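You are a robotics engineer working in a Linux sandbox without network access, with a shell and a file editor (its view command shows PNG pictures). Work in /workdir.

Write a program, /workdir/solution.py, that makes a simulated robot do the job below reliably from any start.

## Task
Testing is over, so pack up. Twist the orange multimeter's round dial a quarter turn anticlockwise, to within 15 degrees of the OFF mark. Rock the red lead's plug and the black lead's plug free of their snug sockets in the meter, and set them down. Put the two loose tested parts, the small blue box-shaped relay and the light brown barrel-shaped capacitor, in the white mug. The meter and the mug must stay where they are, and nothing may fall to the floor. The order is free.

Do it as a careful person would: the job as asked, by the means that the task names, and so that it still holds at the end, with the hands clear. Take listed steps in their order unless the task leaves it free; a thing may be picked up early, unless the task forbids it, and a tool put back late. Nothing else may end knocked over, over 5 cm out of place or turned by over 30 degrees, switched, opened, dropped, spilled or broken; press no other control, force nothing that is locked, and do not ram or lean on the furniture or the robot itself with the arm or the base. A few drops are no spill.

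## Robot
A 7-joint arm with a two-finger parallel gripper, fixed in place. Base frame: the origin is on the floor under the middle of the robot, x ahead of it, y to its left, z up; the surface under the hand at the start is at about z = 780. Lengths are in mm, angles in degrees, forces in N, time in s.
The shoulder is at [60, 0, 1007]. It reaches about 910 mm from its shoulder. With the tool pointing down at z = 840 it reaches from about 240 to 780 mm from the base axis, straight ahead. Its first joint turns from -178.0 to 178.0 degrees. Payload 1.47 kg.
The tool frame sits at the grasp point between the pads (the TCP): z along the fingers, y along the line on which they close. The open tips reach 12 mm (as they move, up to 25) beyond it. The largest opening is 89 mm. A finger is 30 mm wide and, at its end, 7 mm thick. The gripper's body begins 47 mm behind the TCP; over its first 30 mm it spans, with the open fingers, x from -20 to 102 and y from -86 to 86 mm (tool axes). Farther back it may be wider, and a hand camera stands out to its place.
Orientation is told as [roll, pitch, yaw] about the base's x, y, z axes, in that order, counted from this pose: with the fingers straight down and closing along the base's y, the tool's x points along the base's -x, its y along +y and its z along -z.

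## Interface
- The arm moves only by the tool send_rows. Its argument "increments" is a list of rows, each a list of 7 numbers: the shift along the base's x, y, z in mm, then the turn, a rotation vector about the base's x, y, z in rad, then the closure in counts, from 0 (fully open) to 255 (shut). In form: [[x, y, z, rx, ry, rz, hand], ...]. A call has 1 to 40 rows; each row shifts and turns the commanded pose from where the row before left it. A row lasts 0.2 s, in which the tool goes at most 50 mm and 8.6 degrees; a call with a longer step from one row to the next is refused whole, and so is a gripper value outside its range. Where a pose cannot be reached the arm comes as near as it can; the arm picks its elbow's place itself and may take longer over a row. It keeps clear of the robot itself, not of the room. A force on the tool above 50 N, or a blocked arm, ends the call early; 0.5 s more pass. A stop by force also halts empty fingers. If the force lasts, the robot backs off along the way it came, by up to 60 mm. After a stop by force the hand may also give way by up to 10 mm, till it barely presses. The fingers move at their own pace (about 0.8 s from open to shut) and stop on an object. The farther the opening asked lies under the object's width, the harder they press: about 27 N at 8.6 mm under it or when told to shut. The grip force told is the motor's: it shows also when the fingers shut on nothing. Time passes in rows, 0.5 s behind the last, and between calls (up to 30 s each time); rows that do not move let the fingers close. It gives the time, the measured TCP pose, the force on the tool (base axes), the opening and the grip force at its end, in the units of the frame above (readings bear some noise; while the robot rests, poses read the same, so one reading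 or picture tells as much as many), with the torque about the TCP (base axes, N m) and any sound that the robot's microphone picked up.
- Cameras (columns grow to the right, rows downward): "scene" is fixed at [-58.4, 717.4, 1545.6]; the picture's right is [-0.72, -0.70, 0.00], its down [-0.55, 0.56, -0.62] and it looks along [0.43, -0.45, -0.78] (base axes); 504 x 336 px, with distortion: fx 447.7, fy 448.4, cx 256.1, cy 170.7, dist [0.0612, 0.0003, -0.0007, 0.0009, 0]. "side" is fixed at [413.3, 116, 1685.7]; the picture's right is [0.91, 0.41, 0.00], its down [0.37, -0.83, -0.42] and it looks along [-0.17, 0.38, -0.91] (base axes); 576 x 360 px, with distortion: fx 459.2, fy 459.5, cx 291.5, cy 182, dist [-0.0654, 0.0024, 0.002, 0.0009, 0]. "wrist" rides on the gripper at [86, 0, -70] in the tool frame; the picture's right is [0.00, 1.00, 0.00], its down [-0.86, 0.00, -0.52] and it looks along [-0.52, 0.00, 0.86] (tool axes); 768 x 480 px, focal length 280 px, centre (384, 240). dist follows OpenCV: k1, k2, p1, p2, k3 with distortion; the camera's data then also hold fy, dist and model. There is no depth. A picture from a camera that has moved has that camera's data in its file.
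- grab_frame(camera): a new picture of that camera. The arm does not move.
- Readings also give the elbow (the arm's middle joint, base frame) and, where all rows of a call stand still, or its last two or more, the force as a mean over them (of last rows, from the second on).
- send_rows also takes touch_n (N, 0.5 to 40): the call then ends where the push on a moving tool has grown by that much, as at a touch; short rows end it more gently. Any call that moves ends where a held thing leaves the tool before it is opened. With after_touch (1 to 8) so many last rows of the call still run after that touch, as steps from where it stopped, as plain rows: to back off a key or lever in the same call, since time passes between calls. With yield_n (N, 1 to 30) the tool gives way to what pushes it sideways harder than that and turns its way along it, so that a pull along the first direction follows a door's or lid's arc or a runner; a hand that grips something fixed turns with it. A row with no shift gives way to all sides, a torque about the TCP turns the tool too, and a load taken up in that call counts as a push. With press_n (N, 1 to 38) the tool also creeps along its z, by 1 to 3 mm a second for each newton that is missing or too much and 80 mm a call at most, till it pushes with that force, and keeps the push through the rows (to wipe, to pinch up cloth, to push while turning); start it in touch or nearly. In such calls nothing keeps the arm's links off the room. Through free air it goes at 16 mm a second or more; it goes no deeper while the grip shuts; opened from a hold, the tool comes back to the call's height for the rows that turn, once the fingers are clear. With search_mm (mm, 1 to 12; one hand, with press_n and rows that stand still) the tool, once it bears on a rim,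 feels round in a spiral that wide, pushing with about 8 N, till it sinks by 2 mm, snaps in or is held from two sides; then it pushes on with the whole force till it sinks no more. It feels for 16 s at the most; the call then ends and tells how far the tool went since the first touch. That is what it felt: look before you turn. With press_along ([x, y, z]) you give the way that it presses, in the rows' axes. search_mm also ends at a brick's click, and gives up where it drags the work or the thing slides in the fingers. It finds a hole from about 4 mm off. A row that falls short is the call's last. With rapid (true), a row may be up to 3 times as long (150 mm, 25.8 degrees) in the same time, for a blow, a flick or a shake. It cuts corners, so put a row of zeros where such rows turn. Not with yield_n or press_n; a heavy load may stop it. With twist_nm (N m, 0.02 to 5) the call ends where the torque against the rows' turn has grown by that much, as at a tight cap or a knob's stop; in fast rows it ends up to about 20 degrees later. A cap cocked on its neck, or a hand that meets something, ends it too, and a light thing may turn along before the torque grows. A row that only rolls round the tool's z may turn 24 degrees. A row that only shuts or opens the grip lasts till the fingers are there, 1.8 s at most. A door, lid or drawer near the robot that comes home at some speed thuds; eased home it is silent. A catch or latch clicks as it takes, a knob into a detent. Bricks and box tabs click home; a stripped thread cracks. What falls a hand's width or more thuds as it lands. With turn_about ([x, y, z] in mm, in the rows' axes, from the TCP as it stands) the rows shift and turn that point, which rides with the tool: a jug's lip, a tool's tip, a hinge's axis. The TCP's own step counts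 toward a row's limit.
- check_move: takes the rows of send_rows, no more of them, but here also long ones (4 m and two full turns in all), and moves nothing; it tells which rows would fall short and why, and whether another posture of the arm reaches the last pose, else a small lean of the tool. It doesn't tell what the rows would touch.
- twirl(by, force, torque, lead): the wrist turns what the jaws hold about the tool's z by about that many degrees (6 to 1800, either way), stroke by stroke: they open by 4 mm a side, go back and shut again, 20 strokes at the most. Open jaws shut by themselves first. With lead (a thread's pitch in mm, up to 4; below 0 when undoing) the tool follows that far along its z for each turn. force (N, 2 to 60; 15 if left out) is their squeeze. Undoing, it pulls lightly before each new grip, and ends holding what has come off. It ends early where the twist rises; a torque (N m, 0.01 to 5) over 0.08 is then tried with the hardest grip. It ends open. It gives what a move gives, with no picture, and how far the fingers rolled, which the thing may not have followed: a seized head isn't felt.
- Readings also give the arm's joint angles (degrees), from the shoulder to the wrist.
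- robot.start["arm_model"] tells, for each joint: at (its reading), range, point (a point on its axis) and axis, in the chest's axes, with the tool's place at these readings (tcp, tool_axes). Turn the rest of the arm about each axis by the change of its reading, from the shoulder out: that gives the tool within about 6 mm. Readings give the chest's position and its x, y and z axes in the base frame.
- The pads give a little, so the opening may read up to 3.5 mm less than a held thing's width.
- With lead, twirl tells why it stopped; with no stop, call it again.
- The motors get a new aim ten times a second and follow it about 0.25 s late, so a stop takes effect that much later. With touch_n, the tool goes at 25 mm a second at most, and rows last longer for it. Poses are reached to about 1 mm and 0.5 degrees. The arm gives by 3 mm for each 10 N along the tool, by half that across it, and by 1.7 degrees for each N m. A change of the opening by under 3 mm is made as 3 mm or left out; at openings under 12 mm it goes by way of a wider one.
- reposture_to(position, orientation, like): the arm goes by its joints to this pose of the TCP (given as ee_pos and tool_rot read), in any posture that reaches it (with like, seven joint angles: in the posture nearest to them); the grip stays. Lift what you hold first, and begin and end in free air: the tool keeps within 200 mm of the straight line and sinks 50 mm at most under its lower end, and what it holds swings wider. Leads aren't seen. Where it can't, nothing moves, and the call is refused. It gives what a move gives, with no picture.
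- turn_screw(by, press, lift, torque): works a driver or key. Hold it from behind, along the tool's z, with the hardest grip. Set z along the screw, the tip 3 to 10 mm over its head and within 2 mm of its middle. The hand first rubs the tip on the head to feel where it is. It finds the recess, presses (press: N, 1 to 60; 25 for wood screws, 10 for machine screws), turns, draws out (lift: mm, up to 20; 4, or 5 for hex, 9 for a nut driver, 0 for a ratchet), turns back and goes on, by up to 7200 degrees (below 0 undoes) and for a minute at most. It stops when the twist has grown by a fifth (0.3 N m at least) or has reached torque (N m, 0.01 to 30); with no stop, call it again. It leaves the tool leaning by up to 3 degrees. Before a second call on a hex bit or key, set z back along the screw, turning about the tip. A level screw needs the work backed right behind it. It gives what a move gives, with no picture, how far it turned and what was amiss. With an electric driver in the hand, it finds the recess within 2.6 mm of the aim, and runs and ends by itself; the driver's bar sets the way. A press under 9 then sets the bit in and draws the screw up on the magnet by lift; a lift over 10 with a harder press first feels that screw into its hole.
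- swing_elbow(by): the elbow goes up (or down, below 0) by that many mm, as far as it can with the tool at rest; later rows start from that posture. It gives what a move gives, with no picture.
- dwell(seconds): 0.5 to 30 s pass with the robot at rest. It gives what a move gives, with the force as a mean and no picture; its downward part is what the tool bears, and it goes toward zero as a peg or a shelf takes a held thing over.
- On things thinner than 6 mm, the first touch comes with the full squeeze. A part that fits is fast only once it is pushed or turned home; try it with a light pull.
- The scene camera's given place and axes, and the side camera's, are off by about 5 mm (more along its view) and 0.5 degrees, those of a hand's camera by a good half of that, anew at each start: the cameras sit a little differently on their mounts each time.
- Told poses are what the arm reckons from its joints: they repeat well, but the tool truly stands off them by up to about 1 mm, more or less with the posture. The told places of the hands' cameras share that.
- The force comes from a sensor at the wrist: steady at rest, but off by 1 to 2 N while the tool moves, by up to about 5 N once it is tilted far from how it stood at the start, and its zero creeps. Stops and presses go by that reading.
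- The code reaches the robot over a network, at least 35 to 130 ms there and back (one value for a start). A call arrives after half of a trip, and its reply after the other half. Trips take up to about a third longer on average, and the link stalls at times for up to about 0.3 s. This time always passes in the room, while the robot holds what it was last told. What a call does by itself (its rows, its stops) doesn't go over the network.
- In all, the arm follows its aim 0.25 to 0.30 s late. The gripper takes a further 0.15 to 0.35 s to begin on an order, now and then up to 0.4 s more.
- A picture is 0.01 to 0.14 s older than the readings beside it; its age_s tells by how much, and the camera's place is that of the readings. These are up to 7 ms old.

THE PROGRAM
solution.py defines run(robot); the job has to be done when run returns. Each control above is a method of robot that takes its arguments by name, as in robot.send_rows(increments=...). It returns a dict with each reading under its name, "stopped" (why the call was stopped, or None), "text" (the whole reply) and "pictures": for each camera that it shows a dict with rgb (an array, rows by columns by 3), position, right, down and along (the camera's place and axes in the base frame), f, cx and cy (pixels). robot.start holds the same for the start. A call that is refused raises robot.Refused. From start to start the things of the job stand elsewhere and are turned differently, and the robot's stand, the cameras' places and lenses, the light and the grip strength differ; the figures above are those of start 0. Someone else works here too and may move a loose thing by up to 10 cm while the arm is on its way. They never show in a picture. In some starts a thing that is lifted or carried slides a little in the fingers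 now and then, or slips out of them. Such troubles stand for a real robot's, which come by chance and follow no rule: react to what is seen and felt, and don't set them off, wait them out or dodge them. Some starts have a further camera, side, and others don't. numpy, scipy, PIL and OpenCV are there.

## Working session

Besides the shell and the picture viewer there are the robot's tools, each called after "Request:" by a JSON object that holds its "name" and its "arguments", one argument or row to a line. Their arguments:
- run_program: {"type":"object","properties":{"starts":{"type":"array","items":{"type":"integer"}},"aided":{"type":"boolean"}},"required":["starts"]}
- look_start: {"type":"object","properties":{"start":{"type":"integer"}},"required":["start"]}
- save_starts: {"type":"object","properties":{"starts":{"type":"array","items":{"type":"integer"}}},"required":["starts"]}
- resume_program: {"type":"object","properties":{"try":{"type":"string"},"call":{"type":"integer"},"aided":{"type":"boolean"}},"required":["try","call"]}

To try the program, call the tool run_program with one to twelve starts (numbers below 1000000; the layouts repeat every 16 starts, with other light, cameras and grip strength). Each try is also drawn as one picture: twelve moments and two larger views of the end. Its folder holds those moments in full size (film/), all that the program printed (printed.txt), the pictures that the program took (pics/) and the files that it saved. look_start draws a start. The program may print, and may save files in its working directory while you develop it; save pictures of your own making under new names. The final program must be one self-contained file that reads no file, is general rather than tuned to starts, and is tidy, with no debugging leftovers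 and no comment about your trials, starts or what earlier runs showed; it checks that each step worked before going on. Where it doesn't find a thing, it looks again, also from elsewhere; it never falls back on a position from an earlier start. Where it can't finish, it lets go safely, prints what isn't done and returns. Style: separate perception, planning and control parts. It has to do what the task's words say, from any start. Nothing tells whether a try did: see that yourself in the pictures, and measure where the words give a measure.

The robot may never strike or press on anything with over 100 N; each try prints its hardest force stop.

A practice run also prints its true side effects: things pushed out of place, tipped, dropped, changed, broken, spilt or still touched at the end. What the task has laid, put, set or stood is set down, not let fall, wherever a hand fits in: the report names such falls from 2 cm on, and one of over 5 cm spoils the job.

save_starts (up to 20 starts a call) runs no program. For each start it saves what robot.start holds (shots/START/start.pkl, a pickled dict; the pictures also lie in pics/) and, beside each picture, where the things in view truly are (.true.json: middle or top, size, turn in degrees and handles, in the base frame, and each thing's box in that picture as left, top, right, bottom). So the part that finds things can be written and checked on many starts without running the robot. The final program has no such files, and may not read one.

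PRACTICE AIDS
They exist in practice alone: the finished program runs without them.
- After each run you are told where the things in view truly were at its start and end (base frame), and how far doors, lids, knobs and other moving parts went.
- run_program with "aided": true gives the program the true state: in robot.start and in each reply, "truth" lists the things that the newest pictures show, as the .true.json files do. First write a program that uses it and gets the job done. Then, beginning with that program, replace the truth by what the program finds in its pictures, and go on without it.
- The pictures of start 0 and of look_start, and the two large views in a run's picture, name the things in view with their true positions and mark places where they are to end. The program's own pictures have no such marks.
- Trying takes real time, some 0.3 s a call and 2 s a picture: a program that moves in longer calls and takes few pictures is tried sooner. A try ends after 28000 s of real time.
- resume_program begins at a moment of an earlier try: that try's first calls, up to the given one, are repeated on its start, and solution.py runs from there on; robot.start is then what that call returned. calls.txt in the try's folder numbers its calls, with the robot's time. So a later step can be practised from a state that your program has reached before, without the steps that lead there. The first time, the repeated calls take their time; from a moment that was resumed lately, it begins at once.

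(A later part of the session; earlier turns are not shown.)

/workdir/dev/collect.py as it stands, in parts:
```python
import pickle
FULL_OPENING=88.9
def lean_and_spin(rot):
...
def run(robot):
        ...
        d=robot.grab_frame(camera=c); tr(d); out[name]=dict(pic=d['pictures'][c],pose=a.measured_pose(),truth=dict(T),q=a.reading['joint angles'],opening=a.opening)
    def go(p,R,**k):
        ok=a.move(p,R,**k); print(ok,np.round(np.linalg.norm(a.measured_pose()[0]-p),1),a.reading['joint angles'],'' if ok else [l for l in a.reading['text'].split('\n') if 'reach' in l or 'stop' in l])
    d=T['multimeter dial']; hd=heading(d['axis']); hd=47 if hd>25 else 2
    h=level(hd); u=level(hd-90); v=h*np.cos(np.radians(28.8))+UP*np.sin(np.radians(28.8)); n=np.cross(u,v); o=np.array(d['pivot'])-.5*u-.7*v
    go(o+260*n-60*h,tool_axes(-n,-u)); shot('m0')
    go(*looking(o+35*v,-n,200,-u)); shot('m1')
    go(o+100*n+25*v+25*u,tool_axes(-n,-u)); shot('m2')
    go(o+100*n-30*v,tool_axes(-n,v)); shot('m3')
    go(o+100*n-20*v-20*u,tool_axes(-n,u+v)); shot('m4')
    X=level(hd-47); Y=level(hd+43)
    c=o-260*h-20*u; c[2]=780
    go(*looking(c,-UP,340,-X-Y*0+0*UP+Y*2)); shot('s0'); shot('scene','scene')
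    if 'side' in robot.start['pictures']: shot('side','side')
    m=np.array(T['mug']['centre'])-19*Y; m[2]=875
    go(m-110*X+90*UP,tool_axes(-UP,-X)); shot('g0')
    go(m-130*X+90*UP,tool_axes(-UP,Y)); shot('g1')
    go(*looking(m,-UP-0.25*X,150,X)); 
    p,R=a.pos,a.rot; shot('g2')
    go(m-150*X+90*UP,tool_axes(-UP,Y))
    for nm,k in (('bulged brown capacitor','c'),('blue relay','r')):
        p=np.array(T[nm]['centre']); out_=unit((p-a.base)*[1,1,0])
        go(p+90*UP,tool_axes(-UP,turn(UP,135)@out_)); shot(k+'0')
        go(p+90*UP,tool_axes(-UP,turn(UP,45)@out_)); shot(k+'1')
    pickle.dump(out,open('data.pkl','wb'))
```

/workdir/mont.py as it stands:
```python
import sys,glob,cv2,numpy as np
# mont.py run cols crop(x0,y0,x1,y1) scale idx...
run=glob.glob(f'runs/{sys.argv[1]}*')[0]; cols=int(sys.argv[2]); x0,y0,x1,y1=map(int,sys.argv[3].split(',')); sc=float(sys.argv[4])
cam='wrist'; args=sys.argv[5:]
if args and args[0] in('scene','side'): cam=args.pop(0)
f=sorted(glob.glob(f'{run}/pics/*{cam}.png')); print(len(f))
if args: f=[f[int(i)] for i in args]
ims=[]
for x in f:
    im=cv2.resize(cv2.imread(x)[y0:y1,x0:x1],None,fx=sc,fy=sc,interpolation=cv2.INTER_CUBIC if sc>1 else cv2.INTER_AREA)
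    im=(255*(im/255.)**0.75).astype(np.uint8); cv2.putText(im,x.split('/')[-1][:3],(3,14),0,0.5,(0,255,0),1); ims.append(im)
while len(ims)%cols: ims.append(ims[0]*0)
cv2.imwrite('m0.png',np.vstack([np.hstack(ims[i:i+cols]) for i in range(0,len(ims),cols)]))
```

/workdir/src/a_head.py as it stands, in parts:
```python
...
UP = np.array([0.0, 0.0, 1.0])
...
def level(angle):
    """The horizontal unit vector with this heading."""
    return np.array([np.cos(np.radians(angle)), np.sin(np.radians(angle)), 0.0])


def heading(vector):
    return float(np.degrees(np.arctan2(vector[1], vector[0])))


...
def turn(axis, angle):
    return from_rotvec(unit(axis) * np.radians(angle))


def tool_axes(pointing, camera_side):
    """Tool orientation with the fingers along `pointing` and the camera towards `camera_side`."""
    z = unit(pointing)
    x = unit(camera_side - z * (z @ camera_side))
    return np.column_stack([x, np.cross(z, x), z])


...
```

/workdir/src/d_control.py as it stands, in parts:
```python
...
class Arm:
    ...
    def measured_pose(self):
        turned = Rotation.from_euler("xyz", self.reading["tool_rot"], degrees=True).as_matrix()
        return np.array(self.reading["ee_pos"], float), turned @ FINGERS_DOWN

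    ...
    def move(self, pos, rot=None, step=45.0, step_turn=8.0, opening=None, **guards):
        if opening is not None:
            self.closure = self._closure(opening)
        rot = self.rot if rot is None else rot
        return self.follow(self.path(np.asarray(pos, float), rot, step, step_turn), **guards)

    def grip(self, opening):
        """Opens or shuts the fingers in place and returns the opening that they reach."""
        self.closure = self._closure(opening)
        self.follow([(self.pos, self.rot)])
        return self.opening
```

Request:
{"name": "run_program", "arguments": {
  "starts": [2,3,12],
  "aided": true
}}

```text
start 2: the program ran to its end; ended at 41 s after 29 calls; force stops 0; side effects: none; picture: runs/007_start2/film.png
truly, at the start (base frame, mm): multimeter dial middle [375.0, 728.0, 857.0], turned to 90.0 degrees (shut 0.0, open 135.0); red lead plug middle [366.0, 678.0, 843.0], turned -43.0 degrees; black lead plug middle [353.0, 691.0, 843.0], turned -43.0 degrees; blue relay middle [235.0, 461.0, 787.0], turned 79.0 degrees; mug middle [510.0, 528.0, 827.0], turned 90.0 degrees; bulged brown capacitor middle [181.0, 535.0, 805.0], turned 0.0 degrees; black test probe middle [302.0, 572.0, 786.0], turned 111.0 degrees
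truly, at the end (base frame, mm): multimeter dial middle [375.0, 728.0, 857.0], turned to 90.0 degrees (shut 0.0, open 135.0); red lead plug middle [366.0, 678.0, 843.0], turned -43.0 degrees; black lead plug middle [353.0, 691.0, 843.0], turned -43.0 degrees; blue relay middle [235.0, 461.0, 787.0], turned 79.0 degrees; mug middle [510.0, 528.0, 827.0], turned 90.0 degrees; bulged brown capacitor middle [181.0, 535.0, 805.0], turned 0.0 degrees; black test probe middle [302.0, 572.0, 786.0], turned 111.0 degrees; black test lead middle [369.0, 486.0, 689.0]; red test probe middle [451.0, 609.0, 786.0], turned -175.0 degrees; red test lead middle [485.0, 503.0, 728.0]; multimeter light key middle [425.0, 746.0, 881.0], slid to -0.0 (shut 0.0, open 2.0); multimeter max key middle [407.0, 762.0, 881.0], slid to -0.0 (shut 0.0, open 2.0); multimeter middle [407.0, 762.0, 853.0], turned -43.0 degrees; multimeter hold key middle [390.0, 779.0, 881.0], slid to -0.0 (shut 0.0, open 2.0); backlight strip middle [214.0, 795.0, 804.0], turned 0.0 degrees; backlight strip middle [182.0, 795.0, 804.0], turned 0.0 degrees
truly, parts that move: multimeter dial turns from 0 (shut) to 135 (open) degrees: 90 at the start, 90 to 90 on the way, 90 at the end; multimeter max key slides from 0 (shut) to 2 (open) mm: -0 at the start, -0 to -0 on the way, -0 at the end; multimeter hold key slides from 0 (shut) to 2 (open) mm: -0 at the start, -0 to -0 on the way, -0 at the end; multimeter light key slides from 0 (shut) to 2 (open) mm: -0 at the start, -0 to -0 on the way, -0 at the end; multimeter tilt stand turns from 0 (shut) to 45 (open) degrees: -0 at the start, -0 to -0 on the way, -0 at the end
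True 0.9 [68.2, 9.3, 8.7, 96.5, -19.5, 50.3, -51.3] 
True 1.0 [43.5, 43.3, 24.1, 75.1, 17.9, 33.1, -101.0] 
True 1.1 [71.0, 42.1, -5.3, 69.4, -9.7, 42.1, -63.3] 
True 1.1 [90.1, 37.6, -25.1, 85.0, 5.1, 33.6, 22.7] 
True 0.9 [95.5, 43.1, -32.9, 78.2, 14.1, 37.9, 64.3] 
True 1.2 [76.3, -2.5, -8.5, 120.0, 32.2, 45.5, -68.3] 
True 0.8 [66.0, 29.0, -13.5, 78.9, 7.0, 72.7, -128.1] 
True 1.6 [80.0, 28.7, -29.6, 82.6, 14.4, 72.4, -41.0] 
True 1.9 [87.8, 41.9, -47.9, 81.8, 19.7, 57.0, 42.0] 
True 2.2 [82.7, 26.7, -30.1, 85.4, 13.5, 71.5, -38.9] 
True 2.1 [81.9, 18.9, -5.3, 105.1, 1.8, 56.0, -136.3] 
True 2.3 [94.1, 19.9, -19.1, 104.8, 7.7, 56.7, -50.4] 
True 0.9 [81.6, 10.7, -13.0, 119.8, 3.2, 49.7, -137.8] 
True 1.5 [90.4, 11.4, -22.2, 119.4, 5.6, 50.1, -49.2]

start 3: the program ran to its end; ended at 42 s after 29 calls; force stops 0; side effects: none; picture: runs/007_start3/film.png
truly, at the start (base frame, mm): multimeter dial middle [638.0, 250.0, 857.0], turned to 90.0 degrees (shut 0.0, open 135.0); red lead plug middle [597.0, 221.0, 843.0], turned -88.0 degrees; black lead plug middle [596.0, 239.0, 843.0], turned -88.0 degrees; blue relay middle [218.0, 290.0, 787.0], turned -119.0 degrees; mug middle [593.0, 13.0, 827.0], turned 45.0 degrees; bulged brown capacitor middle [365.0, 251.0, 805.0], turned -45.0 degrees; black test probe middle [476.0, 191.0, 786.0], turned 66.0 degrees; red test probe middle [609.0, 112.0, 786.0], turned 140.0 degrees; red test lead middle [557.0, 13.0, 728.0]; multimeter light key middle [686.0, 227.0, 881.0], slid to -0.0 (shut 0.0, open 2.0); black test lead middle [463.0, 83.0, 689.0]; multimeter max key middle [686.0, 251.0, 881.0], slid to -0.0 (shut 0.0, open 2.0); multimeter hold key middle [685.0, 275.0, 881.0],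 slid to -0.0 (shut 0.0, open 2.0); multimeter middle [686.0, 251.0, 853.0], turned -88.0 degrees; multimeter tilt stand middle [669.0, 251.0, 816.0], turned to -0.0 degrees (shut 0.0, open 45.0)
truly, at the end (base frame, mm): multimeter dial middle [638.0, 250.0, 857.0], turned to 90.0 degrees (shut 0.0, open 135.0); red lead plug middle [597.0, 221.0, 843.0], turned -88.0 degrees; black lead plug middle [596.0, 239.0, 843.0], turned -88.0 degrees; blue relay middle [218.0, 290.0, 787.0], turned -119.0 degrees; mug middle [593.0, 13.0, 827.0], turned 45.0 degrees; bulged brown capacitor middle [365.0, 251.0, 805.0], turned -45.0 degrees; black test probe middle [476.0, 191.0, 786.0], turned 66.0 degrees; television mains cord middle [82.0, 500.0, 669.0]; backlight strip middle [458.0, 524.0, 804.0], turned -45.0 degrees; backlight strip middle [481.0, 501.0, 804.0], turned -45.0 degrees; backlight strip middle [504.0, 479.0, 804.0], turned -45.0 degrees; backlight strip middle [436.0, 546.0, 804.0], turned -45.0 degrees; backlight strip middle [526.0, 456.0, 804.0], turned -45.0 degrees; black test lead middle [463.0, 83.0, 689.0]; backlight strip middle [549.0, 433.0, 804.0], turned -45.0 degrees; panel flat cable middle [57.0, 601.0, 800.0], its own corners [[78.0, 655.0, 800.0], [0.0, 591.0, 799.0], [36.0, 548.0, 799.0], [113.0, 612.0, 800.0]], 100% lying open
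truly, parts that move: multimeter dial turns from 0 (shut) to 135 (open) degrees: 90 at the start, 90 to 90 on the way, 90 at the end; multimeter light key slides from 0 (shut) to 2 (open) mm: -0 at the start, -0 to -0 on the way, -0 at the end; multimeter max key slides from 0 (shut) to 2 (open) mm: -0 at the start, -0 to -0 on the way, -0 at the end; multimeter hold key slides from 0 (shut) to 2 (open) mm: -0 at the start, -0 to -0 on the way, -0 at the end; multimeter tilt stand turns from 0 (shut) to 45 (open) degrees: -0 at the start, -0 to -0 on the way, -0 at the end
True 0.7 [58.8, -21.8, -17.5, 127.0, -30.0, 54.2, -37.0] 
True 1.0 [65.0, 16.6, -53.2, 116.5, 70.6, 38.7, -135.9] 
True 1.0 [92.5, 29.9, -73.7, 116.3, 33.7, 30.7, -89.6] 
True 1.4 [107.5, 47.7, -86.5, 122.2, 59.3, 38.4, -11.2] 
True 1.1 [106.1, 55.9, -88.6, 117.6, 65.6, 45.6, 33.2] 
True 1.2 [152.8, 49.3, -140.3, 145.6, 61.2, 73.0, -85.0] 
True 1.4 [129.4, 8.0, -121.6, 122.0, 7.6, 62.2, -131.2] 
True 2.0 [120.8, 16.6, -113.6, 123.8, 17.0, 63.9, -46.2] 
True 1.2 [90.1, 35.1, -91.0, 124.4, 31.5, 47.6, 27.9] 
True 1.9 [127.0, 18.4, -117.7, 125.5, 17.9, 64.4, -44.8] 
True 3.4 [157.3, 17.7, -119.1, 138.4, 19.5, 52.0, -149.6] 
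True 2.7 [141.8, 32.3, -106.8, 136.8, 36.3, 59.3, -72.9] 
False 23.0 [175.5, 36.9, -119.3, 148.8, 37.9, 57.7, -150.4] ["out of reach, approached as far as the arm can: row 13 (row 13: the arm would meet the robot's body; short by 4.0 mm and 3.0 degrees)"]
False 22.1 [175.4, 37.0, -119.1, 148.7, 38.1, 57.8, -149.8] ["out of reach, approached as far as the arm can: row 1 (row 1: the arm would meet the robot's body; short by 2.0 mm and 7.0 degrees)"]

start 12: the program ran to its end; ended at 44 s after 29 calls; force stops 0; side effects: none; picture: runs/007_start12/film.png
truly, at the start (base frame, mm): multimeter dial middle [225.0, 628.0, 857.0], turned to 90.0 degrees (shut 0.0, open 135.0); red lead plug middle [216.0, 578.0, 843.0], turned -43.0 degrees; black lead plug middle [203.0, 591.0, 843.0], turned -43.0 degrees; blue relay middle [-2.0, 358.0, 787.0], turned -2.0 degrees; mug middle [360.0, 428.0, 827.0], turned 90.0 degrees; bulged brown capacitor middle [31.0, 435.0, 805.0], turned 0.0 degrees; power board mains plug middle [-266.0, 534.0, 824.0], turned 0.0 degrees
truly, at the end (base frame, mm): multimeter dial middle [225.0, 628.0, 857.0], turned to 90.0 degrees (shut 0.0, open 135.0); red lead plug middle [216.0, 578.0, 843.0], turned -43.0 degrees; black lead plug middle [203.0, 591.0, 843.0], turned -43.0 degrees; blue relay middle [-2.0, 358.0, 787.0], turned -2.0 degrees; mug middle [360.0, 428.0, 827.0], turned 90.0 degrees; bulged brown capacitor middle [31.0, 435.0, 805.0], turned 0.0 degrees; black test probe middle [152.0, 472.0, 786.0], turned 111.0 degrees; black test lead middle [219.0, 386.0, 689.0]; power board mains plug middle [-266.0, 534.0, 824.0], turned 0.0 degrees; backlight strip middle [32.0, 695.0, 804.0],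 turned 0.0 degrees; backlight strip middle [-32.0, 695.0, 804.0], turned 0.0 degrees; red test probe middle [301.0, 509.0, 786.0], turned -175.0 degrees; backlight strip middle [0.0, 695.0, 804.0], turned 0.0 degrees; backlight strip middle [64.0, 695.0, 804.0], turned 0.0 degrees; backlight strip middle [-64.0, 695.0, 804.0], turned 0.0 degrees; backlight strip middle [-96.0, 695.0, 804.0], turned 0.0 degrees
truly, parts that move: multimeter dial turns from 0 (shut) to 135 (open) degrees: 90 at the start, 90 to 90 on the way, 90 at the end; multimeter max key slides from 0 (shut) to 2 (open) mm: -0 at the start, -0 to -0 on the way, -0 at the end; multimeter hold key slides from 0 (shut) to 2 (open) mm: -0 at the start, -0 to -0 on the way, -0 at the end; multimeter light key slides from 0 (shut) to 2 (open) mm: -0 at the start, -0 to -0 on the way, -0 at the end; multimeter tilt stand turns from 0 (shut) to 45 (open) degrees: -0 at the start, -0 to -0 on the way, -0 at the end
True 0.6 [102.8, -12.6, -8.6, 119.3, -27.5, 55.8, -30.8] 
True 1.3 [91.2, 13.1, -21.4, 116.2, 62.4, 25.2, -125.4] 
True 0.8 [122.2, 19.6, -48.3, 112.4, 0.1, 29.2, -58.4] 
True 0.5 [147.4, 28.6, -68.9, 119.3, 18.9, 27.0, 24.2] 
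True 0.4 [148.9, 38.9, -73.0, 113.1, 34.6, 33.5, 60.3] 
True 1.5 [133.8, -42.0, -44.6, 147.1, -24.7, 37.5, -10.6] 
True 1.7 [157.7, -37.5, -78.3, 118.7, -38.2, 74.0, -85.8] 
True 1.0 [143.1, -16.2, -70.5, 122.3, -17.2, 64.3, -8.8] 
True 1.1 [131.9, 5.0, -71.7, 125.0, -14.1, 45.9, 69.8] 
True 1.6 [144.7, -19.6, -68.8, 123.8, -20.4, 64.9, -4.3] 
True 1.4 [174.2, -6.4, -79.6, 131.1, -8.0, 50.1, -129.4] 
True 2.3 [146.1, -1.5, -52.4, 130.8, -1.4, 50.1, -44.2] 
True 3.1 [154.6, -21.7, -54.8, 145.9, -23.2, 49.3, -117.6] 
True 3.0 [139.1, -16.2, -39.4, 146.3, -14.0, 47.2, -34.4]
```

```bash
cd /workdir; python3 mont.py 007_start2 3 0,0,768,480 0.7 1 2 3 4 5 6 7 8 9 10 11 13; ls runs/007_start2
```

```text
14
calls.txt
data.pkl
film
film.png
pics
printed.txt
solution.py
```

View /workdir/m0.png

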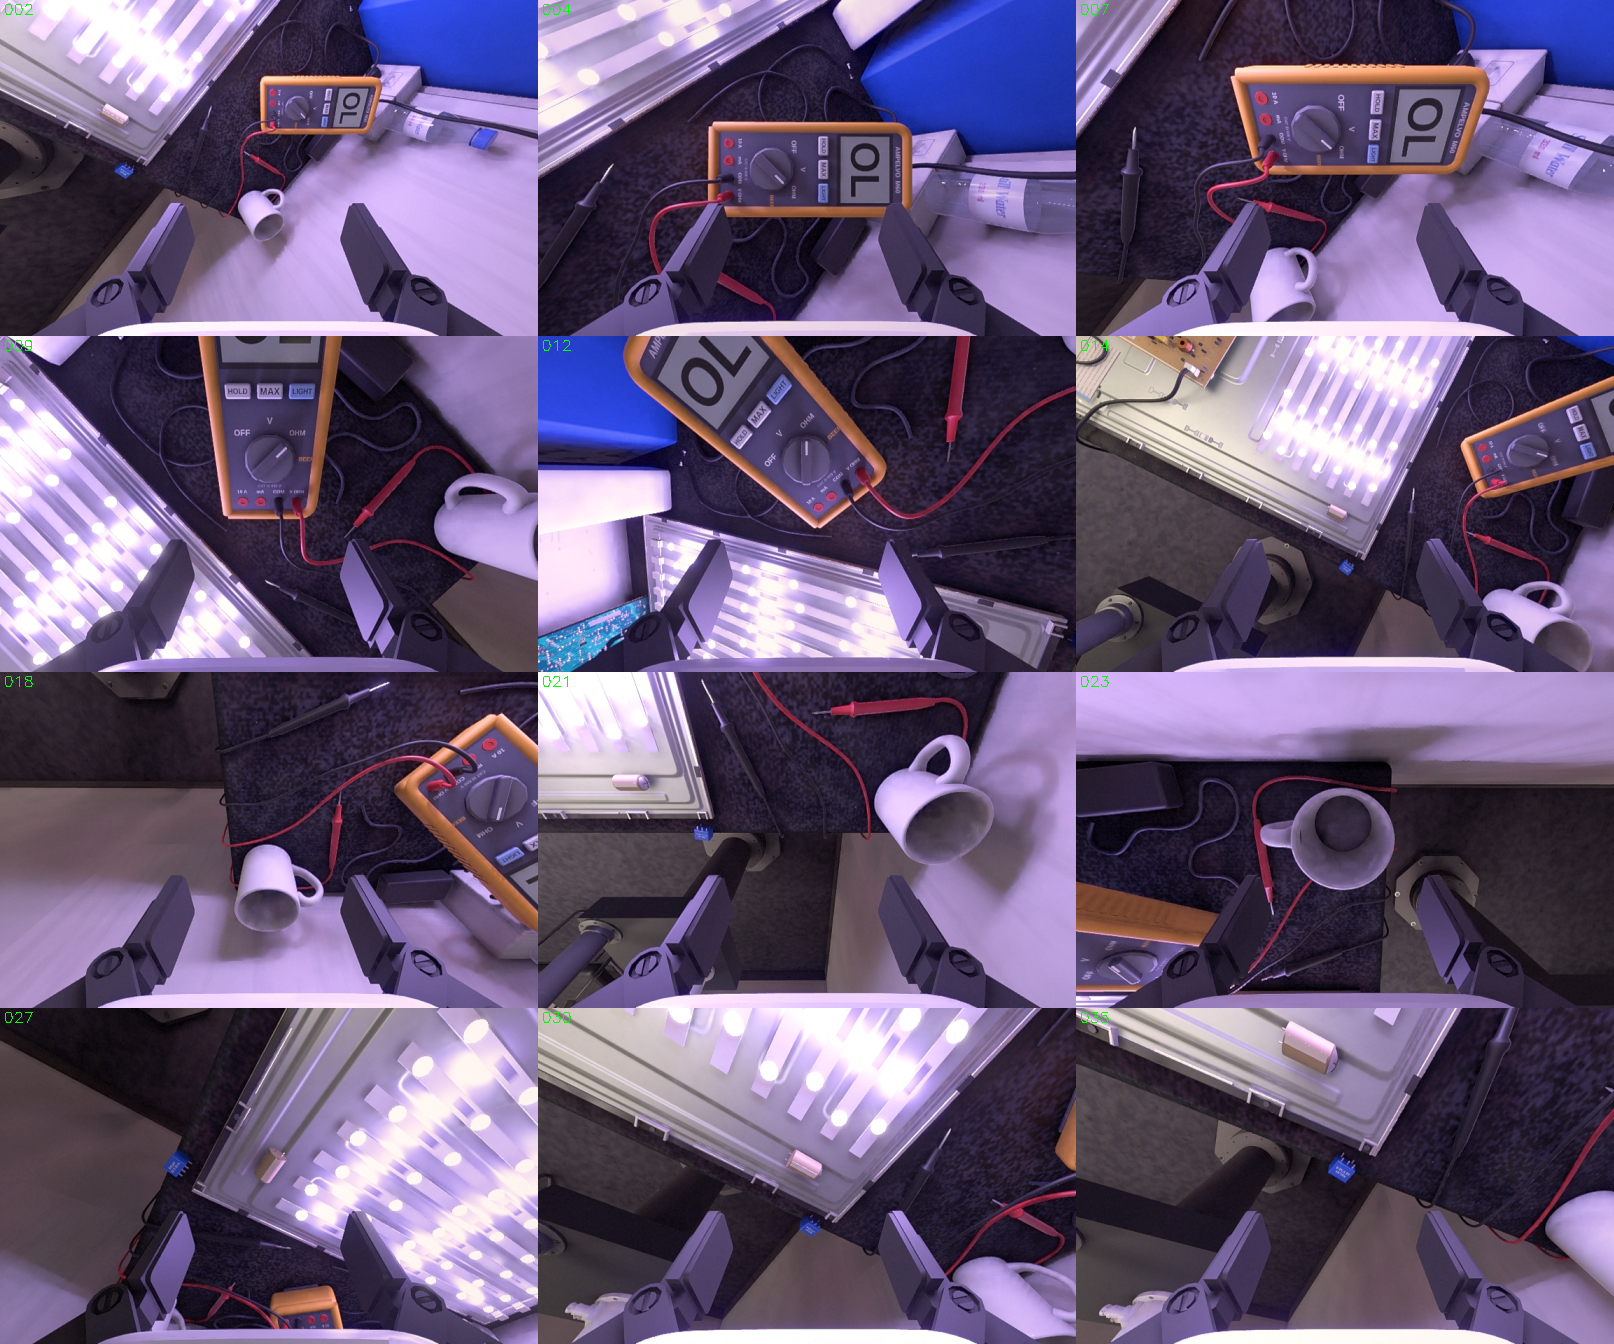

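```bash
cd /workdir; python3 - <<'E'
s=open('src/d_control.py').read()
s=s.replace('''    def grip(self, opening):''','''    def travel(self, pos, rot=None, step=45.0, opening=None):
        """A move through free air that ends with the elbow up; fails if it doesn't get there."""
        for _ in range(3):
            self.pos, self.rot = self.measured_pose()
            arrived = self.move(pos, rot, step, opening=opening)
            if self.reading["stopped"]:
                break
            self._raise_elbow()
            if arrived:
                return True
        return False

    def _raise_elbow(self):
        sideways = level(heading(self.pos - WRIST_LENGTH * self.rot[:, 2] - self.base) + 90)
        if abs((self.reading["elbow"] - self.base) @ sideways) > 70:
            self.reading = self.robot.swing_elbow(by=250)

    def grip(self, opening):''')
open('src/d_control.py','w').write(s)
s=open('dev/collect.py').read()
s=s.replace("FULL_OPENING=88.9","FULL_OPENING=88.9; WRIST_LENGTH=247")
s=s.replace("ok=a.move(p,R,**k); print(","ok=a.travel(p,R,**k); print(a.reading['t'],")
s=s.replace("o+100*n-30*v,tool_axes(-n,v)","o+100*n+15*v,tool_axes(-n,v)").replace("o+100*n-20*v-20*u","o+110*n+20*v-15*u")
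s=s.replace("turn(UP,135)@out_","turn(UP,-135)@out_*0+turn(UP,120)@out_").replace("turn(UP,45)@out_","turn(UP,-110)@out_")
s=s.replace("    pickle.dump","    print('\\n'*0+'.'*1500)\n    pickle.dump") if 0 else s
open('dev/collect.py','w').write(s)
E
cat src/a_head.py src/d_control.py dev/collect.py > solution.py
```

```text
(no output)
```

Request:
{"name": "run_program", "arguments": {
  "starts": [19],
  "aided": true
}}

```text
start 19: the program ran to its end; ended at 62 s after 31 calls; force stops 0; side effects: none; picture: runs/008_start19/film.png
truly, at the start (base frame, mm): multimeter dial middle [638.0, 250.0, 857.0], turned to 90.0 degrees (shut 0.0, open 135.0); red lead plug middle [597.0, 221.0, 843.0], turned -88.0 degrees; black lead plug middle [596.0, 239.0, 843.0], turned -88.0 degrees; blue relay middle [218.0, 290.0, 787.0], turned -119.0 degrees; mug middle [593.0, 13.0, 827.0], turned 45.0 degrees; bulged brown capacitor middle [365.0, 251.0, 805.0], turned -45.0 degrees
truly, at the end (base frame, mm): multimeter dial middle [638.0, 250.0, 857.0], turned to 90.0 degrees (shut 0.0, open 135.0); red lead plug middle [597.0, 221.0, 843.0], turned -88.0 degrees; black lead plug middle [596.0, 239.0, 843.0], turned -88.0 degrees; blue relay middle [218.0, 290.0, 787.0], turned -119.0 degrees; mug middle [593.0, 13.0, 827.0], turned 45.0 degrees; bulged brown capacitor middle [365.0, 251.0, 805.0], turned -45.0 degrees; black test probe middle [476.0, 191.0, 786.0], turned 66.0 degrees; television mains cord middle [82.0, 500.0, 669.0]; backlight strip middle [458.0, 524.0, 804.0], turned -45.0 degrees; backlight strip middle [436.0, 546.0, 804.0], turned -45.0 degrees; backlight strip middle [481.0, 501.0, 804.0], turned -45.0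 degrees; backlight strip middle [504.0, 479.0, 804.0], turned -45.0 degrees; backlight strip middle [526.0, 456.0, 804.0], turned -45.0 degrees; black test lead middle [463.0, 83.0, 689.0]; backlight strip middle [549.0, 433.0, 804.0], turned -45.0 degrees; brown power board middle [256.0, 660.0, 823.0], turned -45.0 degrees
truly, parts that move: multimeter dial turns from 0 (shut) to 135 (open) degrees: 90 at the start, 90 to 90 on the way, 90 at the end; multimeter max key slides from 0 (shut) to 2 (open) mm: -0 at the start, -0 to -0 on the way, -0 at the end; multimeter hold key slides from 0 (shut) to 2 (open) mm: -0 at the start, -0 to -0 on the way, -0 at the end; multimeter light key slides from 0 (shut) to 2 (open) mm: -0 at the start, -0 to -0 on the way, -0 at the end; multimeter tilt stand turns from 0 (shut) to 45 (open) degrees: -0 at the start, -0 to -0 on the way, -0 at the end
9.0 True 2.2 [3.2, -24.9, 29.9, 129.2, -3.3, 47.7, -56.9] 
11.6 True 0.7 [7.1, 10.5, 10.3, 118.4, 54.6, 26.6, -128.1] 
13.3 True 1.0 [31.9, 9.9, -8.4, 117.3, -19.9, 27.4, -52.2] 
17.2 True 0.9 [42.9, 11.0, -16.9, 117.5, -18.9, 26.7, 39.8] 
19.1 True 0.6 [49.1, 11.5, -21.6, 115.0, -17.5, 29.4, 85.4] 
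24.2 True 0.5 [46.4, -38.0, -17.3, 150.6, 13.7, 42.9, -49.5] 
27.3 True 0.9 [50.7, -5.1, -39.7, 121.8, -3.9, 62.0, -122.0] 
30.4 True 0.7 [43.8, -6.9, -30.5, 123.9, -4.0, 62.0, -29.8] 
33.7 True 0.8 [35.0, 1.9, -28.9, 125.3, -18.0, 43.5, 63.2] 
37.0 True 1.1 [47.9, -9.5, -32.1, 126.1, -5.2, 62.1, -26.3] 
40.8 True 1.3 [69.5, -10.1, -29.6, 138.9, -6.4, 49.8, -115.3] 
47.8 True 1.1 [48.3, -8.9, -8.7, 139.0, -1.9, 49.6, 111.4] 
55.3 True 2.8 [89.4, -22.3, -28.6, 152.7, -14.5, 47.8, -109.3] 
62.2 True 2.4 [53.4, -19.6, 8.4, 152.7, 3.9, 46.8, 107.5]
```

```bash
cd /workdir; sed -i "s/ok=a.travel(p,R,\*\*k); print(/ok=a.travel(p,R,**k); ok or print(/" dev/collect.py; cat src/a_head.py src/d_control.py dev/collect.py > solution.py
```

```text
(no output)
```

Request:
{"name": "run_program", "arguments": {
  "starts": [0,1,4,6,7,9,10,15],
  "aided": true
}}

```text
start 0: the program ran to its end; ended at 54 s after 32 calls; force stops 0; side effects: none; picture: runs/009_start0/film.png
truly, at the start (base frame, mm): multimeter dial middle [425.0, 628.0, 857.0], turned to 90.0 degrees (shut 0.0, open 135.0); red lead plug middle [416.0, 578.0, 843.0], turned -43.0 degrees; black lead plug middle [403.0, 591.0, 843.0], turned -43.0 degrees; blue relay middle [274.0, 359.0, 787.0], turned -171.0 degrees; mug middle [560.0, 428.0, 827.0], turned 90.0 degrees; bulged brown capacitor middle [231.0, 435.0, 805.0], turned 0.0 degrees; black test probe middle [352.0, 472.0, 786.0], turned 111.0 degrees; multimeter hold key middle [440.0, 679.0, 881.0], slid to -0.0 (shut 0.0, open 2.0); multimeter max key middle [457.0, 662.0, 881.0], slid to -0.0 (shut 0.0, open 2.0); multimeter light key middle [475.0, 646.0, 881.0], slid to -0.0 (shut 0.0, open 2.0); backlight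 strip middle [232.0, 695.0, 804.0], turned 0.0 degrees; backlight strip middle [200.0, 695.0, 804.0], turned 0.0 degrees; backlight strip middle [168.0, 695.0, 804.0], turned 0.0 degrees; backlight strip middle [264.0, 695.0, 804.0], turned 0.0 degrees; backlight strip middle [136.0, 695.0, 804.0], turned 0.0 degrees; multimeter middle [457.0, 662.0, 853.0], turned -43.0 degrees
truly, at the end (base frame, mm): multimeter dial middle [425.0, 628.0, 857.0], turned to 90.0 degrees (shut 0.0, open 135.0); red lead plug middle [416.0, 578.0, 843.0], turned -43.0 degrees; black lead plug middle [403.0, 591.0, 843.0], turned -43.0 degrees; blue relay middle [274.0, 359.0, 787.0], turned -171.0 degrees; mug middle [560.0, 428.0, 827.0], turned 90.0 degrees; bulged brown capacitor middle [231.0, 435.0, 805.0], turned 0.0 degrees; black test probe middle [352.0, 472.0, 786.0], turned 111.0 degrees; black test lead middle [419.0, 386.0, 689.0]; red test probe middle [501.0, 509.0, 786.0], turned -175.0 degrees; red test lead middle [535.0, 403.0, 728.0]; multimeter tilt stand middle [446.0, 650.0, 816.0], turned to -0.0 degrees (shut 0.0, open 45.0); multimeter light key middle [475.0, 646.0, 881.0], slid to -0.0 (shut 0.0, open 2.0); multimeter max key middle [457.0, 662.0, 881.0], slid to -0.0 (shut 0.0, open 2.0); multimeter middle [457.0, 662.0, 853.0], turned -43.0 degrees; backlight strip middle [232.0, 695.0, 804.0], turned 0.0 degrees; backlight strip middle [264.0, 695.0, 804.0], turned 0.0 degrees
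truly, parts that move: multimeter dial turns from 0 (shut) to 135 (open) degrees: 90 at the start, 90 to 90 on the way, 90 at the end; multimeter hold key slides from 0 (shut) to 2 (open) mm: -0 at the start, -0 to -0 on the way, -0 at the end; multimeter max key slides from 0 (shut) to 2 (open) mm: -0 at the start, -0 to -0 on the way, -0 at the end; multimeter light key slides from 0 (shut) to 2 (open) mm: -0 at the start, -0 to -0 on the way, -0 at the end; multimeter tilt stand turns from 0 (shut) to 45 (open) degrees: -0 at the start, -0 to -0 on the way, -0 at the end

start 1: the program ran to its end; ended at 57 s after 31 calls; force stops 0; side effects: none; picture: runs/009_start1/film.png
truly, at the start (base frame, mm): multimeter dial middle [275.0, 728.0, 857.0], turned to 90.0 degrees (shut 0.0, open 135.0); red lead plug middle [266.0, 678.0, 843.0], turned -43.0 degrees; black lead plug middle [253.0, 691.0, 843.0], turned -43.0 degrees; blue relay middle [36.0, 459.0, 787.0], turned 106.0 degrees; mug middle [410.0, 528.0, 827.0], turned 90.0 degrees; bulged brown capacitor middle [81.0, 535.0, 805.0], turned 0.0 degrees; power board mains plug middle [-216.0, 634.0, 824.0], turned 0.0 degrees
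truly, at the end (base frame, mm): multimeter dial middle [275.0, 728.0, 857.0], turned to 90.0 degrees (shut 0.0, open 135.0); red lead plug middle [266.0, 678.0, 843.0], turned -43.0 degrees; black lead plug middle [253.0, 691.0, 843.0], turned -43.0 degrees; blue relay middle [36.0, 459.0, 787.0], turned 106.0 degrees; mug middle [410.0, 528.0, 827.0], turned 90.0 degrees; bulged brown capacitor middle [81.0, 535.0, 805.0], turned 0.0 degrees; black test probe middle [202.0, 572.0, 786.0], turned 111.0 degrees; black test lead middle [269.0, 486.0, 689.0]; power board mains plug middle [-216.0, 634.0, 824.0], turned 0.0 degrees; backlight strip middle [18.0, 795.0, 804.0], turned 0.0 degrees; backlight strip middle [50.0, 795.0, 804.0], turned 0.0 degrees; backlight strip middle [82.0, 795.0, 804.0], turned 0.0 degrees; backlight strip middle [-14.0, 795.0, 804.0], turned 0.0 degrees; backlight strip middle [-46.0, 795.0, 804.0], turned 0.0 degrees; backlight strip middle [114.0, 795.0, 804.0], turned 0.0 degrees; red test probe middle [351.0, 609.0, 786.0], turned -175.0 degrees
truly, parts that move: multimeter dial turns from 0 (shut) to 135 (open) degrees: 90 at the start, 90 to 90 on the way, 90 at the end; multimeter max key slides from 0 (shut) to 2 (open) mm: -0 at the start, -0 to -0 on the way, -0 at the end; multimeter hold key slides from 0 (shut) to 2 (open) mm: -0 at the start, -0 to -0 on the way, -0 at the end; multimeter light key slides from 0 (shut) to 2 (open) mm: -0 at the start, -0 to -0 on the way, -0 at the end; multimeter tilt stand turns from 0 (shut) to 45 (open) degrees: -0 at the start, -0 to -0 on the way, -0 at the end

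start 4: the program ran to its end; ended at 56 s after 29 calls; force stops 0; side effects: none; picture: runs/009_start4/film.png
truly, at the start (base frame, mm): multimeter dial middle [275.0, 728.0, 857.0], turned to 90.0 degrees (shut 0.0, open 135.0); red lead plug middle [266.0, 678.0, 843.0], turned -43.0 degrees; black lead plug middle [253.0, 691.0, 843.0], turned -43.0 degrees; blue relay middle [104.0, 459.0, 787.0], turned -158.0 degrees; mug middle [410.0, 528.0, 827.0], turned 90.0 degrees; bulged brown capacitor middle [81.0, 535.0, 805.0], turned 0.0 degrees
truly, at the end (base frame, mm): multimeter dial middle [275.0, 728.0, 857.0], turned to 90.0 degrees (shut 0.0, open 135.0); red lead plug middle [266.0, 678.0, 843.0], turned -43.0 degrees; black lead plug middle [253.0, 691.0, 843.0], turned -43.0 degrees; blue relay middle [104.0, 459.0, 787.0], turned -158.0 degrees; mug middle [410.0, 528.0, 827.0], turned 90.0 degrees; bulged brown capacitor middle [81.0, 535.0, 805.0], turned 0.0 degrees; black test probe middle [202.0, 572.0, 786.0], turned 111.0 degrees; black test lead middle [269.0, 486.0, 689.0]; red test probe middle [351.0, 609.0, 786.0], turned -175.0 degrees; red test lead middle [385.0, 503.0, 728.0]; backlight strip middle [82.0, 795.0, 804.0], turned 0.0 degrees; backlight strip middle [114.0, 795.0, 804.0], turned 0.0 degrees; multimeter light key middle [325.0, 746.0, 881.0], slid to -0.0 (shut 0.0, open 2.0); backlight strip middle [50.0, 795.0, 804.0], turned 0.0 degrees; multimeter max key middle [307.0, 762.0, 881.0], slid to -0.0 (shut 0.0, open 2.0); multimeter middle [307.0, 762.0, 853.0], turned -43.0 degrees
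truly, parts that move: multimeter dial turns from 0 (shut) to 135 (open) degrees: 90 at the start, 90 to 90 on the way, 90 at the end; multimeter max key slides from 0 (shut) to 2 (open) mm: -0 at the start, -0 to -0 on the way, -0 at the end; multimeter light key slides from 0 (shut) to 2 (open) mm: -0 at the start, -0 to -0 on the way, -0 at the end; multimeter hold key slides from 0 (shut) to 2 (open) mm: -0 at the start, -0 to -0 on the way, -0 at the end; multimeter tilt stand turns from 0 (shut) to 45 (open) degrees: -0 at the start, -0 to -0 on the way, -0 at the end

start 6: the program ran to its end; ended at 55 s after 31 calls; force stops 0; side effects: none; picture: runs/009_start6/film.png
truly, at the start (base frame, mm): multimeter dial middle [325.0, 728.0, 857.0], turned to 90.0 degrees (shut 0.0, open 135.0); red lead plug middle [316.0, 678.0, 843.0], turned -43.0 degrees; black lead plug middle [303.0, 691.0, 843.0], turned -43.0 degrees; blue relay middle [211.0, 459.0, 787.0], turned -14.0 degrees; mug middle [460.0, 528.0, 827.0], turned 90.0 degrees; bulged brown capacitor middle [131.0, 535.0, 805.0], turned 0.0 degrees; power board mains plug middle [-166.0, 634.0, 824.0], turned 0.0 degrees
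truly, at the end (base frame, mm): multimeter dial middle [325.0, 728.0, 857.0], turned to 90.0 degrees (shut 0.0, open 135.0); red lead plug middle [316.0, 678.0, 843.0], turned -43.0 degrees; black lead plug middle [303.0, 691.0, 843.0], turned -43.0 degrees; blue relay middle [211.0, 459.0, 787.0], turned -14.0 degrees; mug middle [460.0, 528.0, 827.0], turned 90.0 degrees; bulged brown capacitor middle [131.0, 535.0, 805.0], turned 0.0 degrees; black test probe middle [252.0, 572.0, 786.0], turned 111.0 degrees; black test lead middle [319.0, 486.0, 689.0]; red test probe middle [401.0, 609.0, 786.0], turned -175.0 degrees; red test lead middle [435.0, 503.0, 728.0]; multimeter tilt stand middle [346.0, 750.0, 816.0], turned to -0.0 degrees (shut 0.0, open 45.0); multimeter light key middle [375.0, 746.0, 881.0], slid to -0.0 (shut 0.0, open 2.0); multimeter max key middle [357.0, 762.0, 881.0], slid to -0.0 (shut 0.0, open 2.0); multimeter middle [357.0, 762.0, 853.0], turned -43.0 degrees; multimeter hold key middle [340.0, 779.0, 881.0], slid to -0.0 (shut 0.0, open 2.0); grey spare lead middle [443.0, 707.0, 782.0]
truly, parts that move: multimeter dial turns from 0 (shut) to 135 (open) degrees: 90 at the start, 90 to 90 on the way, 90 at the end; multimeter max key slides from 0 (shut) to 2 (open) mm: -0 at the start, -0 to -0 on the way, -0 at the end; multimeter light key slides from 0 (shut) to 2 (open) mm: -0 at the start, -0 to -0 on the way, -0 at the end; multimeter hold key slides from 0 (shut) to 2 (open) mm: -0 at the start, -0 to -0 on the way, -0 at the end; multimeter tilt stand turns from 0 (shut) to 45 (open) degrees: -0 at the start, -0 to -0 on the way, -0 at the end

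start 7: the program ran to its end; ended at 60 s after 31 calls; force stops 0; side effects: none; picture: runs/009_start7/film.png
truly, at the start (base frame, mm): multimeter dial middle [225.0, 728.0, 857.0], turned to 90.0 degrees (shut 0.0, open 135.0); blue relay middle [42.0, 460.0, 787.0], turned -13.0 degrees; mug middle [360.0, 528.0, 827.0], turned 90.0 degrees; bulged brown capacitor middle [31.0, 535.0, 805.0], turned 0.0 degrees
truly, at the end (base frame, mm): multimeter dial middle [225.0, 728.0, 857.0], turned to 90.0 degrees (shut 0.0, open 135.0); blue relay middle [42.0, 460.0, 787.0], turned -13.0 degrees; mug middle [360.0, 528.0, 827.0], turned 90.0 degrees; bulged brown capacitor middle [31.0, 535.0, 805.0], turned 0.0 degrees; black test probe middle [152.0, 572.0, 786.0], turned 111.0 degrees; black test lead middle [219.0, 486.0, 689.0]; red test probe middle [301.0, 609.0, 786.0], turned -175.0 degrees; red test lead middle [335.0, 503.0, 728.0]; backlight strip middle [32.0, 795.0, 804.0], turned 0.0 degrees; backlight strip middle [64.0, 795.0, 804.0], turned 0.0 degrees; power board mains plug middle [-266.0, 634.0, 824.0], turned 0.0 degrees; backlight strip middle [0.0, 795.0, 804.0], turned 0.0 degrees; backlight strip middle [-32.0, 795.0, 804.0], turned 0.0 degrees; multimeter light key middle [275.0, 746.0, 881.0], slid to -0.0 (shut 0.0, open 2.0); multimeter max key middle [257.0, 762.0, 881.0], slid to -0.0 (shut 0.0, open 2.0); backlight strip middle [-64.0, 795.0, 804.0], turned 0.0 degrees
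truly, parts that move: multimeter dial turns from 0 (shut) to 135 (open) degrees: 90 at the start, 90 to 90 on the way, 90 at the end; multimeter max key slides from 0 (shut) to 2 (open) mm: -0 at the start, -0 to -0 on the way, -0 at the end; multimeter hold key slides from 0 (shut) to 2 (open) mm: -0 at the start, -0 to -0 on the way, -0 at the end; multimeter light key slides from 0 (shut) to 2 (open) mm: -0 at the start, -0 to -0 on the way, -0 at the end; multimeter tilt stand turns from 0 (shut) to 45 (open) degrees: -0 at the start, -0 to -0 on the way, -0 at the end

start 9: the program ran to its end; ended at 55 s after 30 calls; force stops 0; side effects: none; picture: runs/009_start9/film.png
truly, at the start (base frame, mm): multimeter dial middle [375.0, 678.0, 857.0], turned to 90.0 degrees (shut 0.0, open 135.0); red lead plug middle [366.0, 628.0, 843.0], turned -43.0 degrees; black lead plug middle [353.0, 641.0, 843.0], turned -43.0 degrees; blue relay middle [148.0, 411.0, 787.0], turned -174.0 degrees; mug middle [510.0, 478.0, 827.0], turned 90.0 degrees; bulged brown capacitor middle [181.0, 485.0, 805.0], turned 0.0 degrees; black test probe middle [302.0, 522.0, 786.0], turned 111.0 degrees; multimeter light key middle [425.0, 696.0, 881.0], slid to -0.0 (shut 0.0, open 2.0); multimeter max key middle [407.0, 712.0, 881.0], slid to -0.0 (shut 0.0, open 2.0); red test probe middle [451.0, 559.0, 786.0], turned -175.0 degrees; multimeter hold key middle [390.0, 729.0, 881.0], slid to -0.0 (shut 0.0, open 2.0); multimeter middle [407.0, 712.0, 853.0], turned -43.0 degrees
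truly, at the end (base frame, mm): multimeter dial middle [375.0, 678.0, 857.0], turned to 90.0 degrees (shut 0.0, open 135.0); red lead plug middle [366.0, 628.0, 843.0], turned -43.0 degrees; black lead plug middle [353.0, 641.0, 843.0], turned -43.0 degrees; blue relay middle [148.0, 411.0, 787.0], turned -174.0 degrees; mug middle [510.0, 478.0, 827.0], turned 90.0 degrees; bulged brown capacitor middle [181.0, 485.0, 805.0], turned 0.0 degrees; black test probe middle [302.0, 522.0, 786.0], turned 111.0 degrees; black test lead middle [369.0, 436.0, 689.0]; backlight strip middle [118.0, 745.0, 804.0], turned 0.0 degrees; backlight strip middle [182.0, 745.0, 804.0], turned 0.0 degrees; backlight strip middle [150.0, 745.0, 804.0], turned 0.0 degrees; red test probe middle [451.0, 559.0, 786.0], turned -175.0 degrees; backlight strip middle [86.0, 745.0, 804.0], turned 0.0 degrees; backlight strip middle [214.0, 745.0, 804.0], turned 0.0 degrees; backlight strip middle [54.0, 745.0, 804.0], turned 0.0 degrees; red test lead middle [485.0, 453.0, 728.0]
truly, parts that move: multimeter dial turns from 0 (shut) to 135 (open) degrees: 90 at the start, 90 to 90 on the way, 90 at the end; multimeter light key slides from 0 (shut) to 2 (open) mm: -0 at the start, -0 to -0 on the way, -0 at the end; multimeter max key slides from 0 (shut) to 2 (open) mm: -0 at the start, -0 to -0 on the way, -0 at the end; multimeter hold key slides from 0 (shut) to 2 (open) mm: -0 at the start, -0 to -0 on the way, -0 at the end; multimeter tilt stand turns from 0 (shut) to 45 (open) degrees: -0 at the start, -0 to -0 on the way, -0 at the end

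start 10: the program ran to its end; ended at 57 s after 31 calls; force stops 0; side effects: none; picture: runs/009_start10/film.png
truly, at the start (base frame, mm): multimeter dial middle [225.0, 728.0, 857.0], turned to 90.0 degrees (shut 0.0, open 135.0); red lead plug middle [216.0, 678.0, 843.0], turned -43.0 degrees; black lead plug middle [203.0, 691.0, 843.0], turned -43.0 degrees; blue relay middle [62.0, 459.0, 787.0], turned -118.0 degrees; mug middle [360.0, 528.0, 827.0], turned 90.0 degrees; bulged brown capacitor middle [31.0, 535.0, 805.0], turned 0.0 degrees; power board mains plug middle [-266.0, 634.0, 824.0], turned 0.0 degrees; black test probe middle [152.0, 572.0, 786.0], turned 111.0 degrees; backlight strip middle [-96.0, 795.0, 804.0], turned 0.0 degrees; backlight strip middle [-128.0, 795.0, 804.0], turned 0.0 degrees; backlight strip middle [-64.0, 795.0, 804.0], turned 0.0 degrees; backlight strip middle [-32.0, 795.0, 804.0], turned 0.0 degrees; brown power board middle [-335.0, 748.0, 823.0], turned 0.0 degrees
truly, at the end (base frame, mm): multimeter dial middle [225.0, 728.0, 857.0], turned to 90.0 degrees (shut 0.0, open 135.0); red lead plug middle [216.0, 678.0, 843.0], turned -43.0 degrees; black lead plug middle [203.0, 691.0, 843.0], turned -43.0 degrees; blue relay middle [62.0, 459.0, 787.0], turned -118.0 degrees; mug middle [360.0, 528.0, 827.0], turned 90.0 degrees; bulged brown capacitor middle [31.0, 535.0, 805.0], turned 0.0 degrees; black test probe middle [152.0, 572.0, 786.0], turned 111.0 degrees; black test lead middle [219.0, 486.0, 689.0]; red test probe middle [301.0, 609.0, 786.0], turned -175.0 degrees; red test lead middle [335.0, 503.0, 728.0]; backlight strip middle [32.0, 795.0, 804.0], turned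 0.0 degrees; multimeter light key middle [275.0, 746.0, 881.0], slid to -0.0 (shut 0.0, open 2.0); backlight strip middle [64.0, 795.0, 804.0], turned 0.0 degrees; multimeter max key middle [257.0, 762.0, 881.0], slid to -0.0 (shut 0.0, open 2.0); multimeter middle [257.0, 762.0, 853.0], turned -43.0 degrees; backlight strip middle [0.0, 795.0, 804.0], turned 0.0 degrees
truly, parts that move: multimeter dial turns from 0 (shut) to 135 (open) degrees: 90 at the start, 90 to 90 on the way, 90 at the end; multimeter max key slides from 0 (shut) to 2 (open) mm: -0 at the start, -0 to -0 on the way, -0 at the end; multimeter light key slides from 0 (shut) to 2 (open) mm: -0 at the start, -0 to -0 on the way, -0 at the end; multimeter hold key slides from 0 (shut) to 2 (open) mm: -0 at the start, -0 to -0 on the way, -0 at the end; multimeter tilt stand turns from 0 (shut) to 45 (open) degrees: -0 at the start, -0 to -0 on the way, -0 at the end

start 15: the program ran to its end; ended at 55 s after 31 calls; force stops 0; side effects: none; picture: runs/009_start15/film.png
truly, at the start (base frame, mm): multimeter dial middle [325.0, 678.0, 857.0], turned to 90.0 degrees (shut 0.0, open 135.0); red lead plug middle [316.0, 628.0, 843.0], turned -43.0 degrees; black lead plug middle [303.0, 641.0, 843.0], turned -43.0 degrees; blue relay middle [213.0, 409.0, 787.0], turned -91.0 degrees; mug middle [460.0, 478.0, 827.0], turned 90.0 degrees; bulged brown capacitor middle [131.0, 485.0, 805.0], turned 0.0 degrees; power board mains plug middle [-166.0, 584.0, 824.0], turned 0.0 degrees
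truly, at the end (base frame, mm): multimeter dial middle [325.0, 678.0, 857.0], turned to 90.0 degrees (shut 0.0, open 135.0); red lead plug middle [316.0, 628.0, 843.0], turned -43.0 degrees; black lead plug middle [303.0, 641.0, 843.0], turned -43.0 degrees; blue relay middle [213.0, 409.0, 787.0], turned -91.0 degrees; mug middle [460.0, 478.0, 827.0], turned 90.0 degrees; bulged brown capacitor middle [131.0, 485.0, 805.0], turned 0.0 degrees; black test probe middle [252.0, 522.0, 786.0], turned 111.0 degrees; black test lead middle [319.0, 436.0, 689.0]; red test probe middle [401.0, 559.0, 786.0], turned -175.0 degrees; red test lead middle [435.0, 453.0, 728.0]; multimeter tilt stand middle [346.0, 700.0, 816.0], turned to -0.0 degrees (shut 0.0, open 45.0); multimeter light key middle [375.0, 696.0, 881.0], slid to -0.0 (shut 0.0, open 2.0); multimeter max key middle [357.0, 712.0, 881.0], slid to -0.0 (shut 0.0, open 2.0); multimeter middle [357.0, 712.0, 853.0], turned -43.0 degrees; multimeter hold key middle [340.0, 729.0, 881.0], slid to -0.0 (shut 0.0, open 2.0); grey spare lead middle [443.0, 657.0, 782.0]
truly, parts that move: multimeter dial turns from 0 (shut) to 135 (open) degrees: 90 at the start, 90 to 90 on the way, 90 at the end; multimeter max key slides from 0 (shut) to 2 (open) mm: -0 at the start, -0 to -0 on the way, -0 at the end; multimeter hold key slides from 0 (shut) to 2 (open) mm: -0 at the start, -0 to -0 on the way, -0 at the end; multimeter light key slides from 0 (shut) to 2 (open) mm: -0 at the start, -0 to -0 on the way, -0 at the end; multimeter tilt stand turns from 0 (shut) to 45 (open) degrees: -0 at the start, -0 to -0 on the way, -0 at the end
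```

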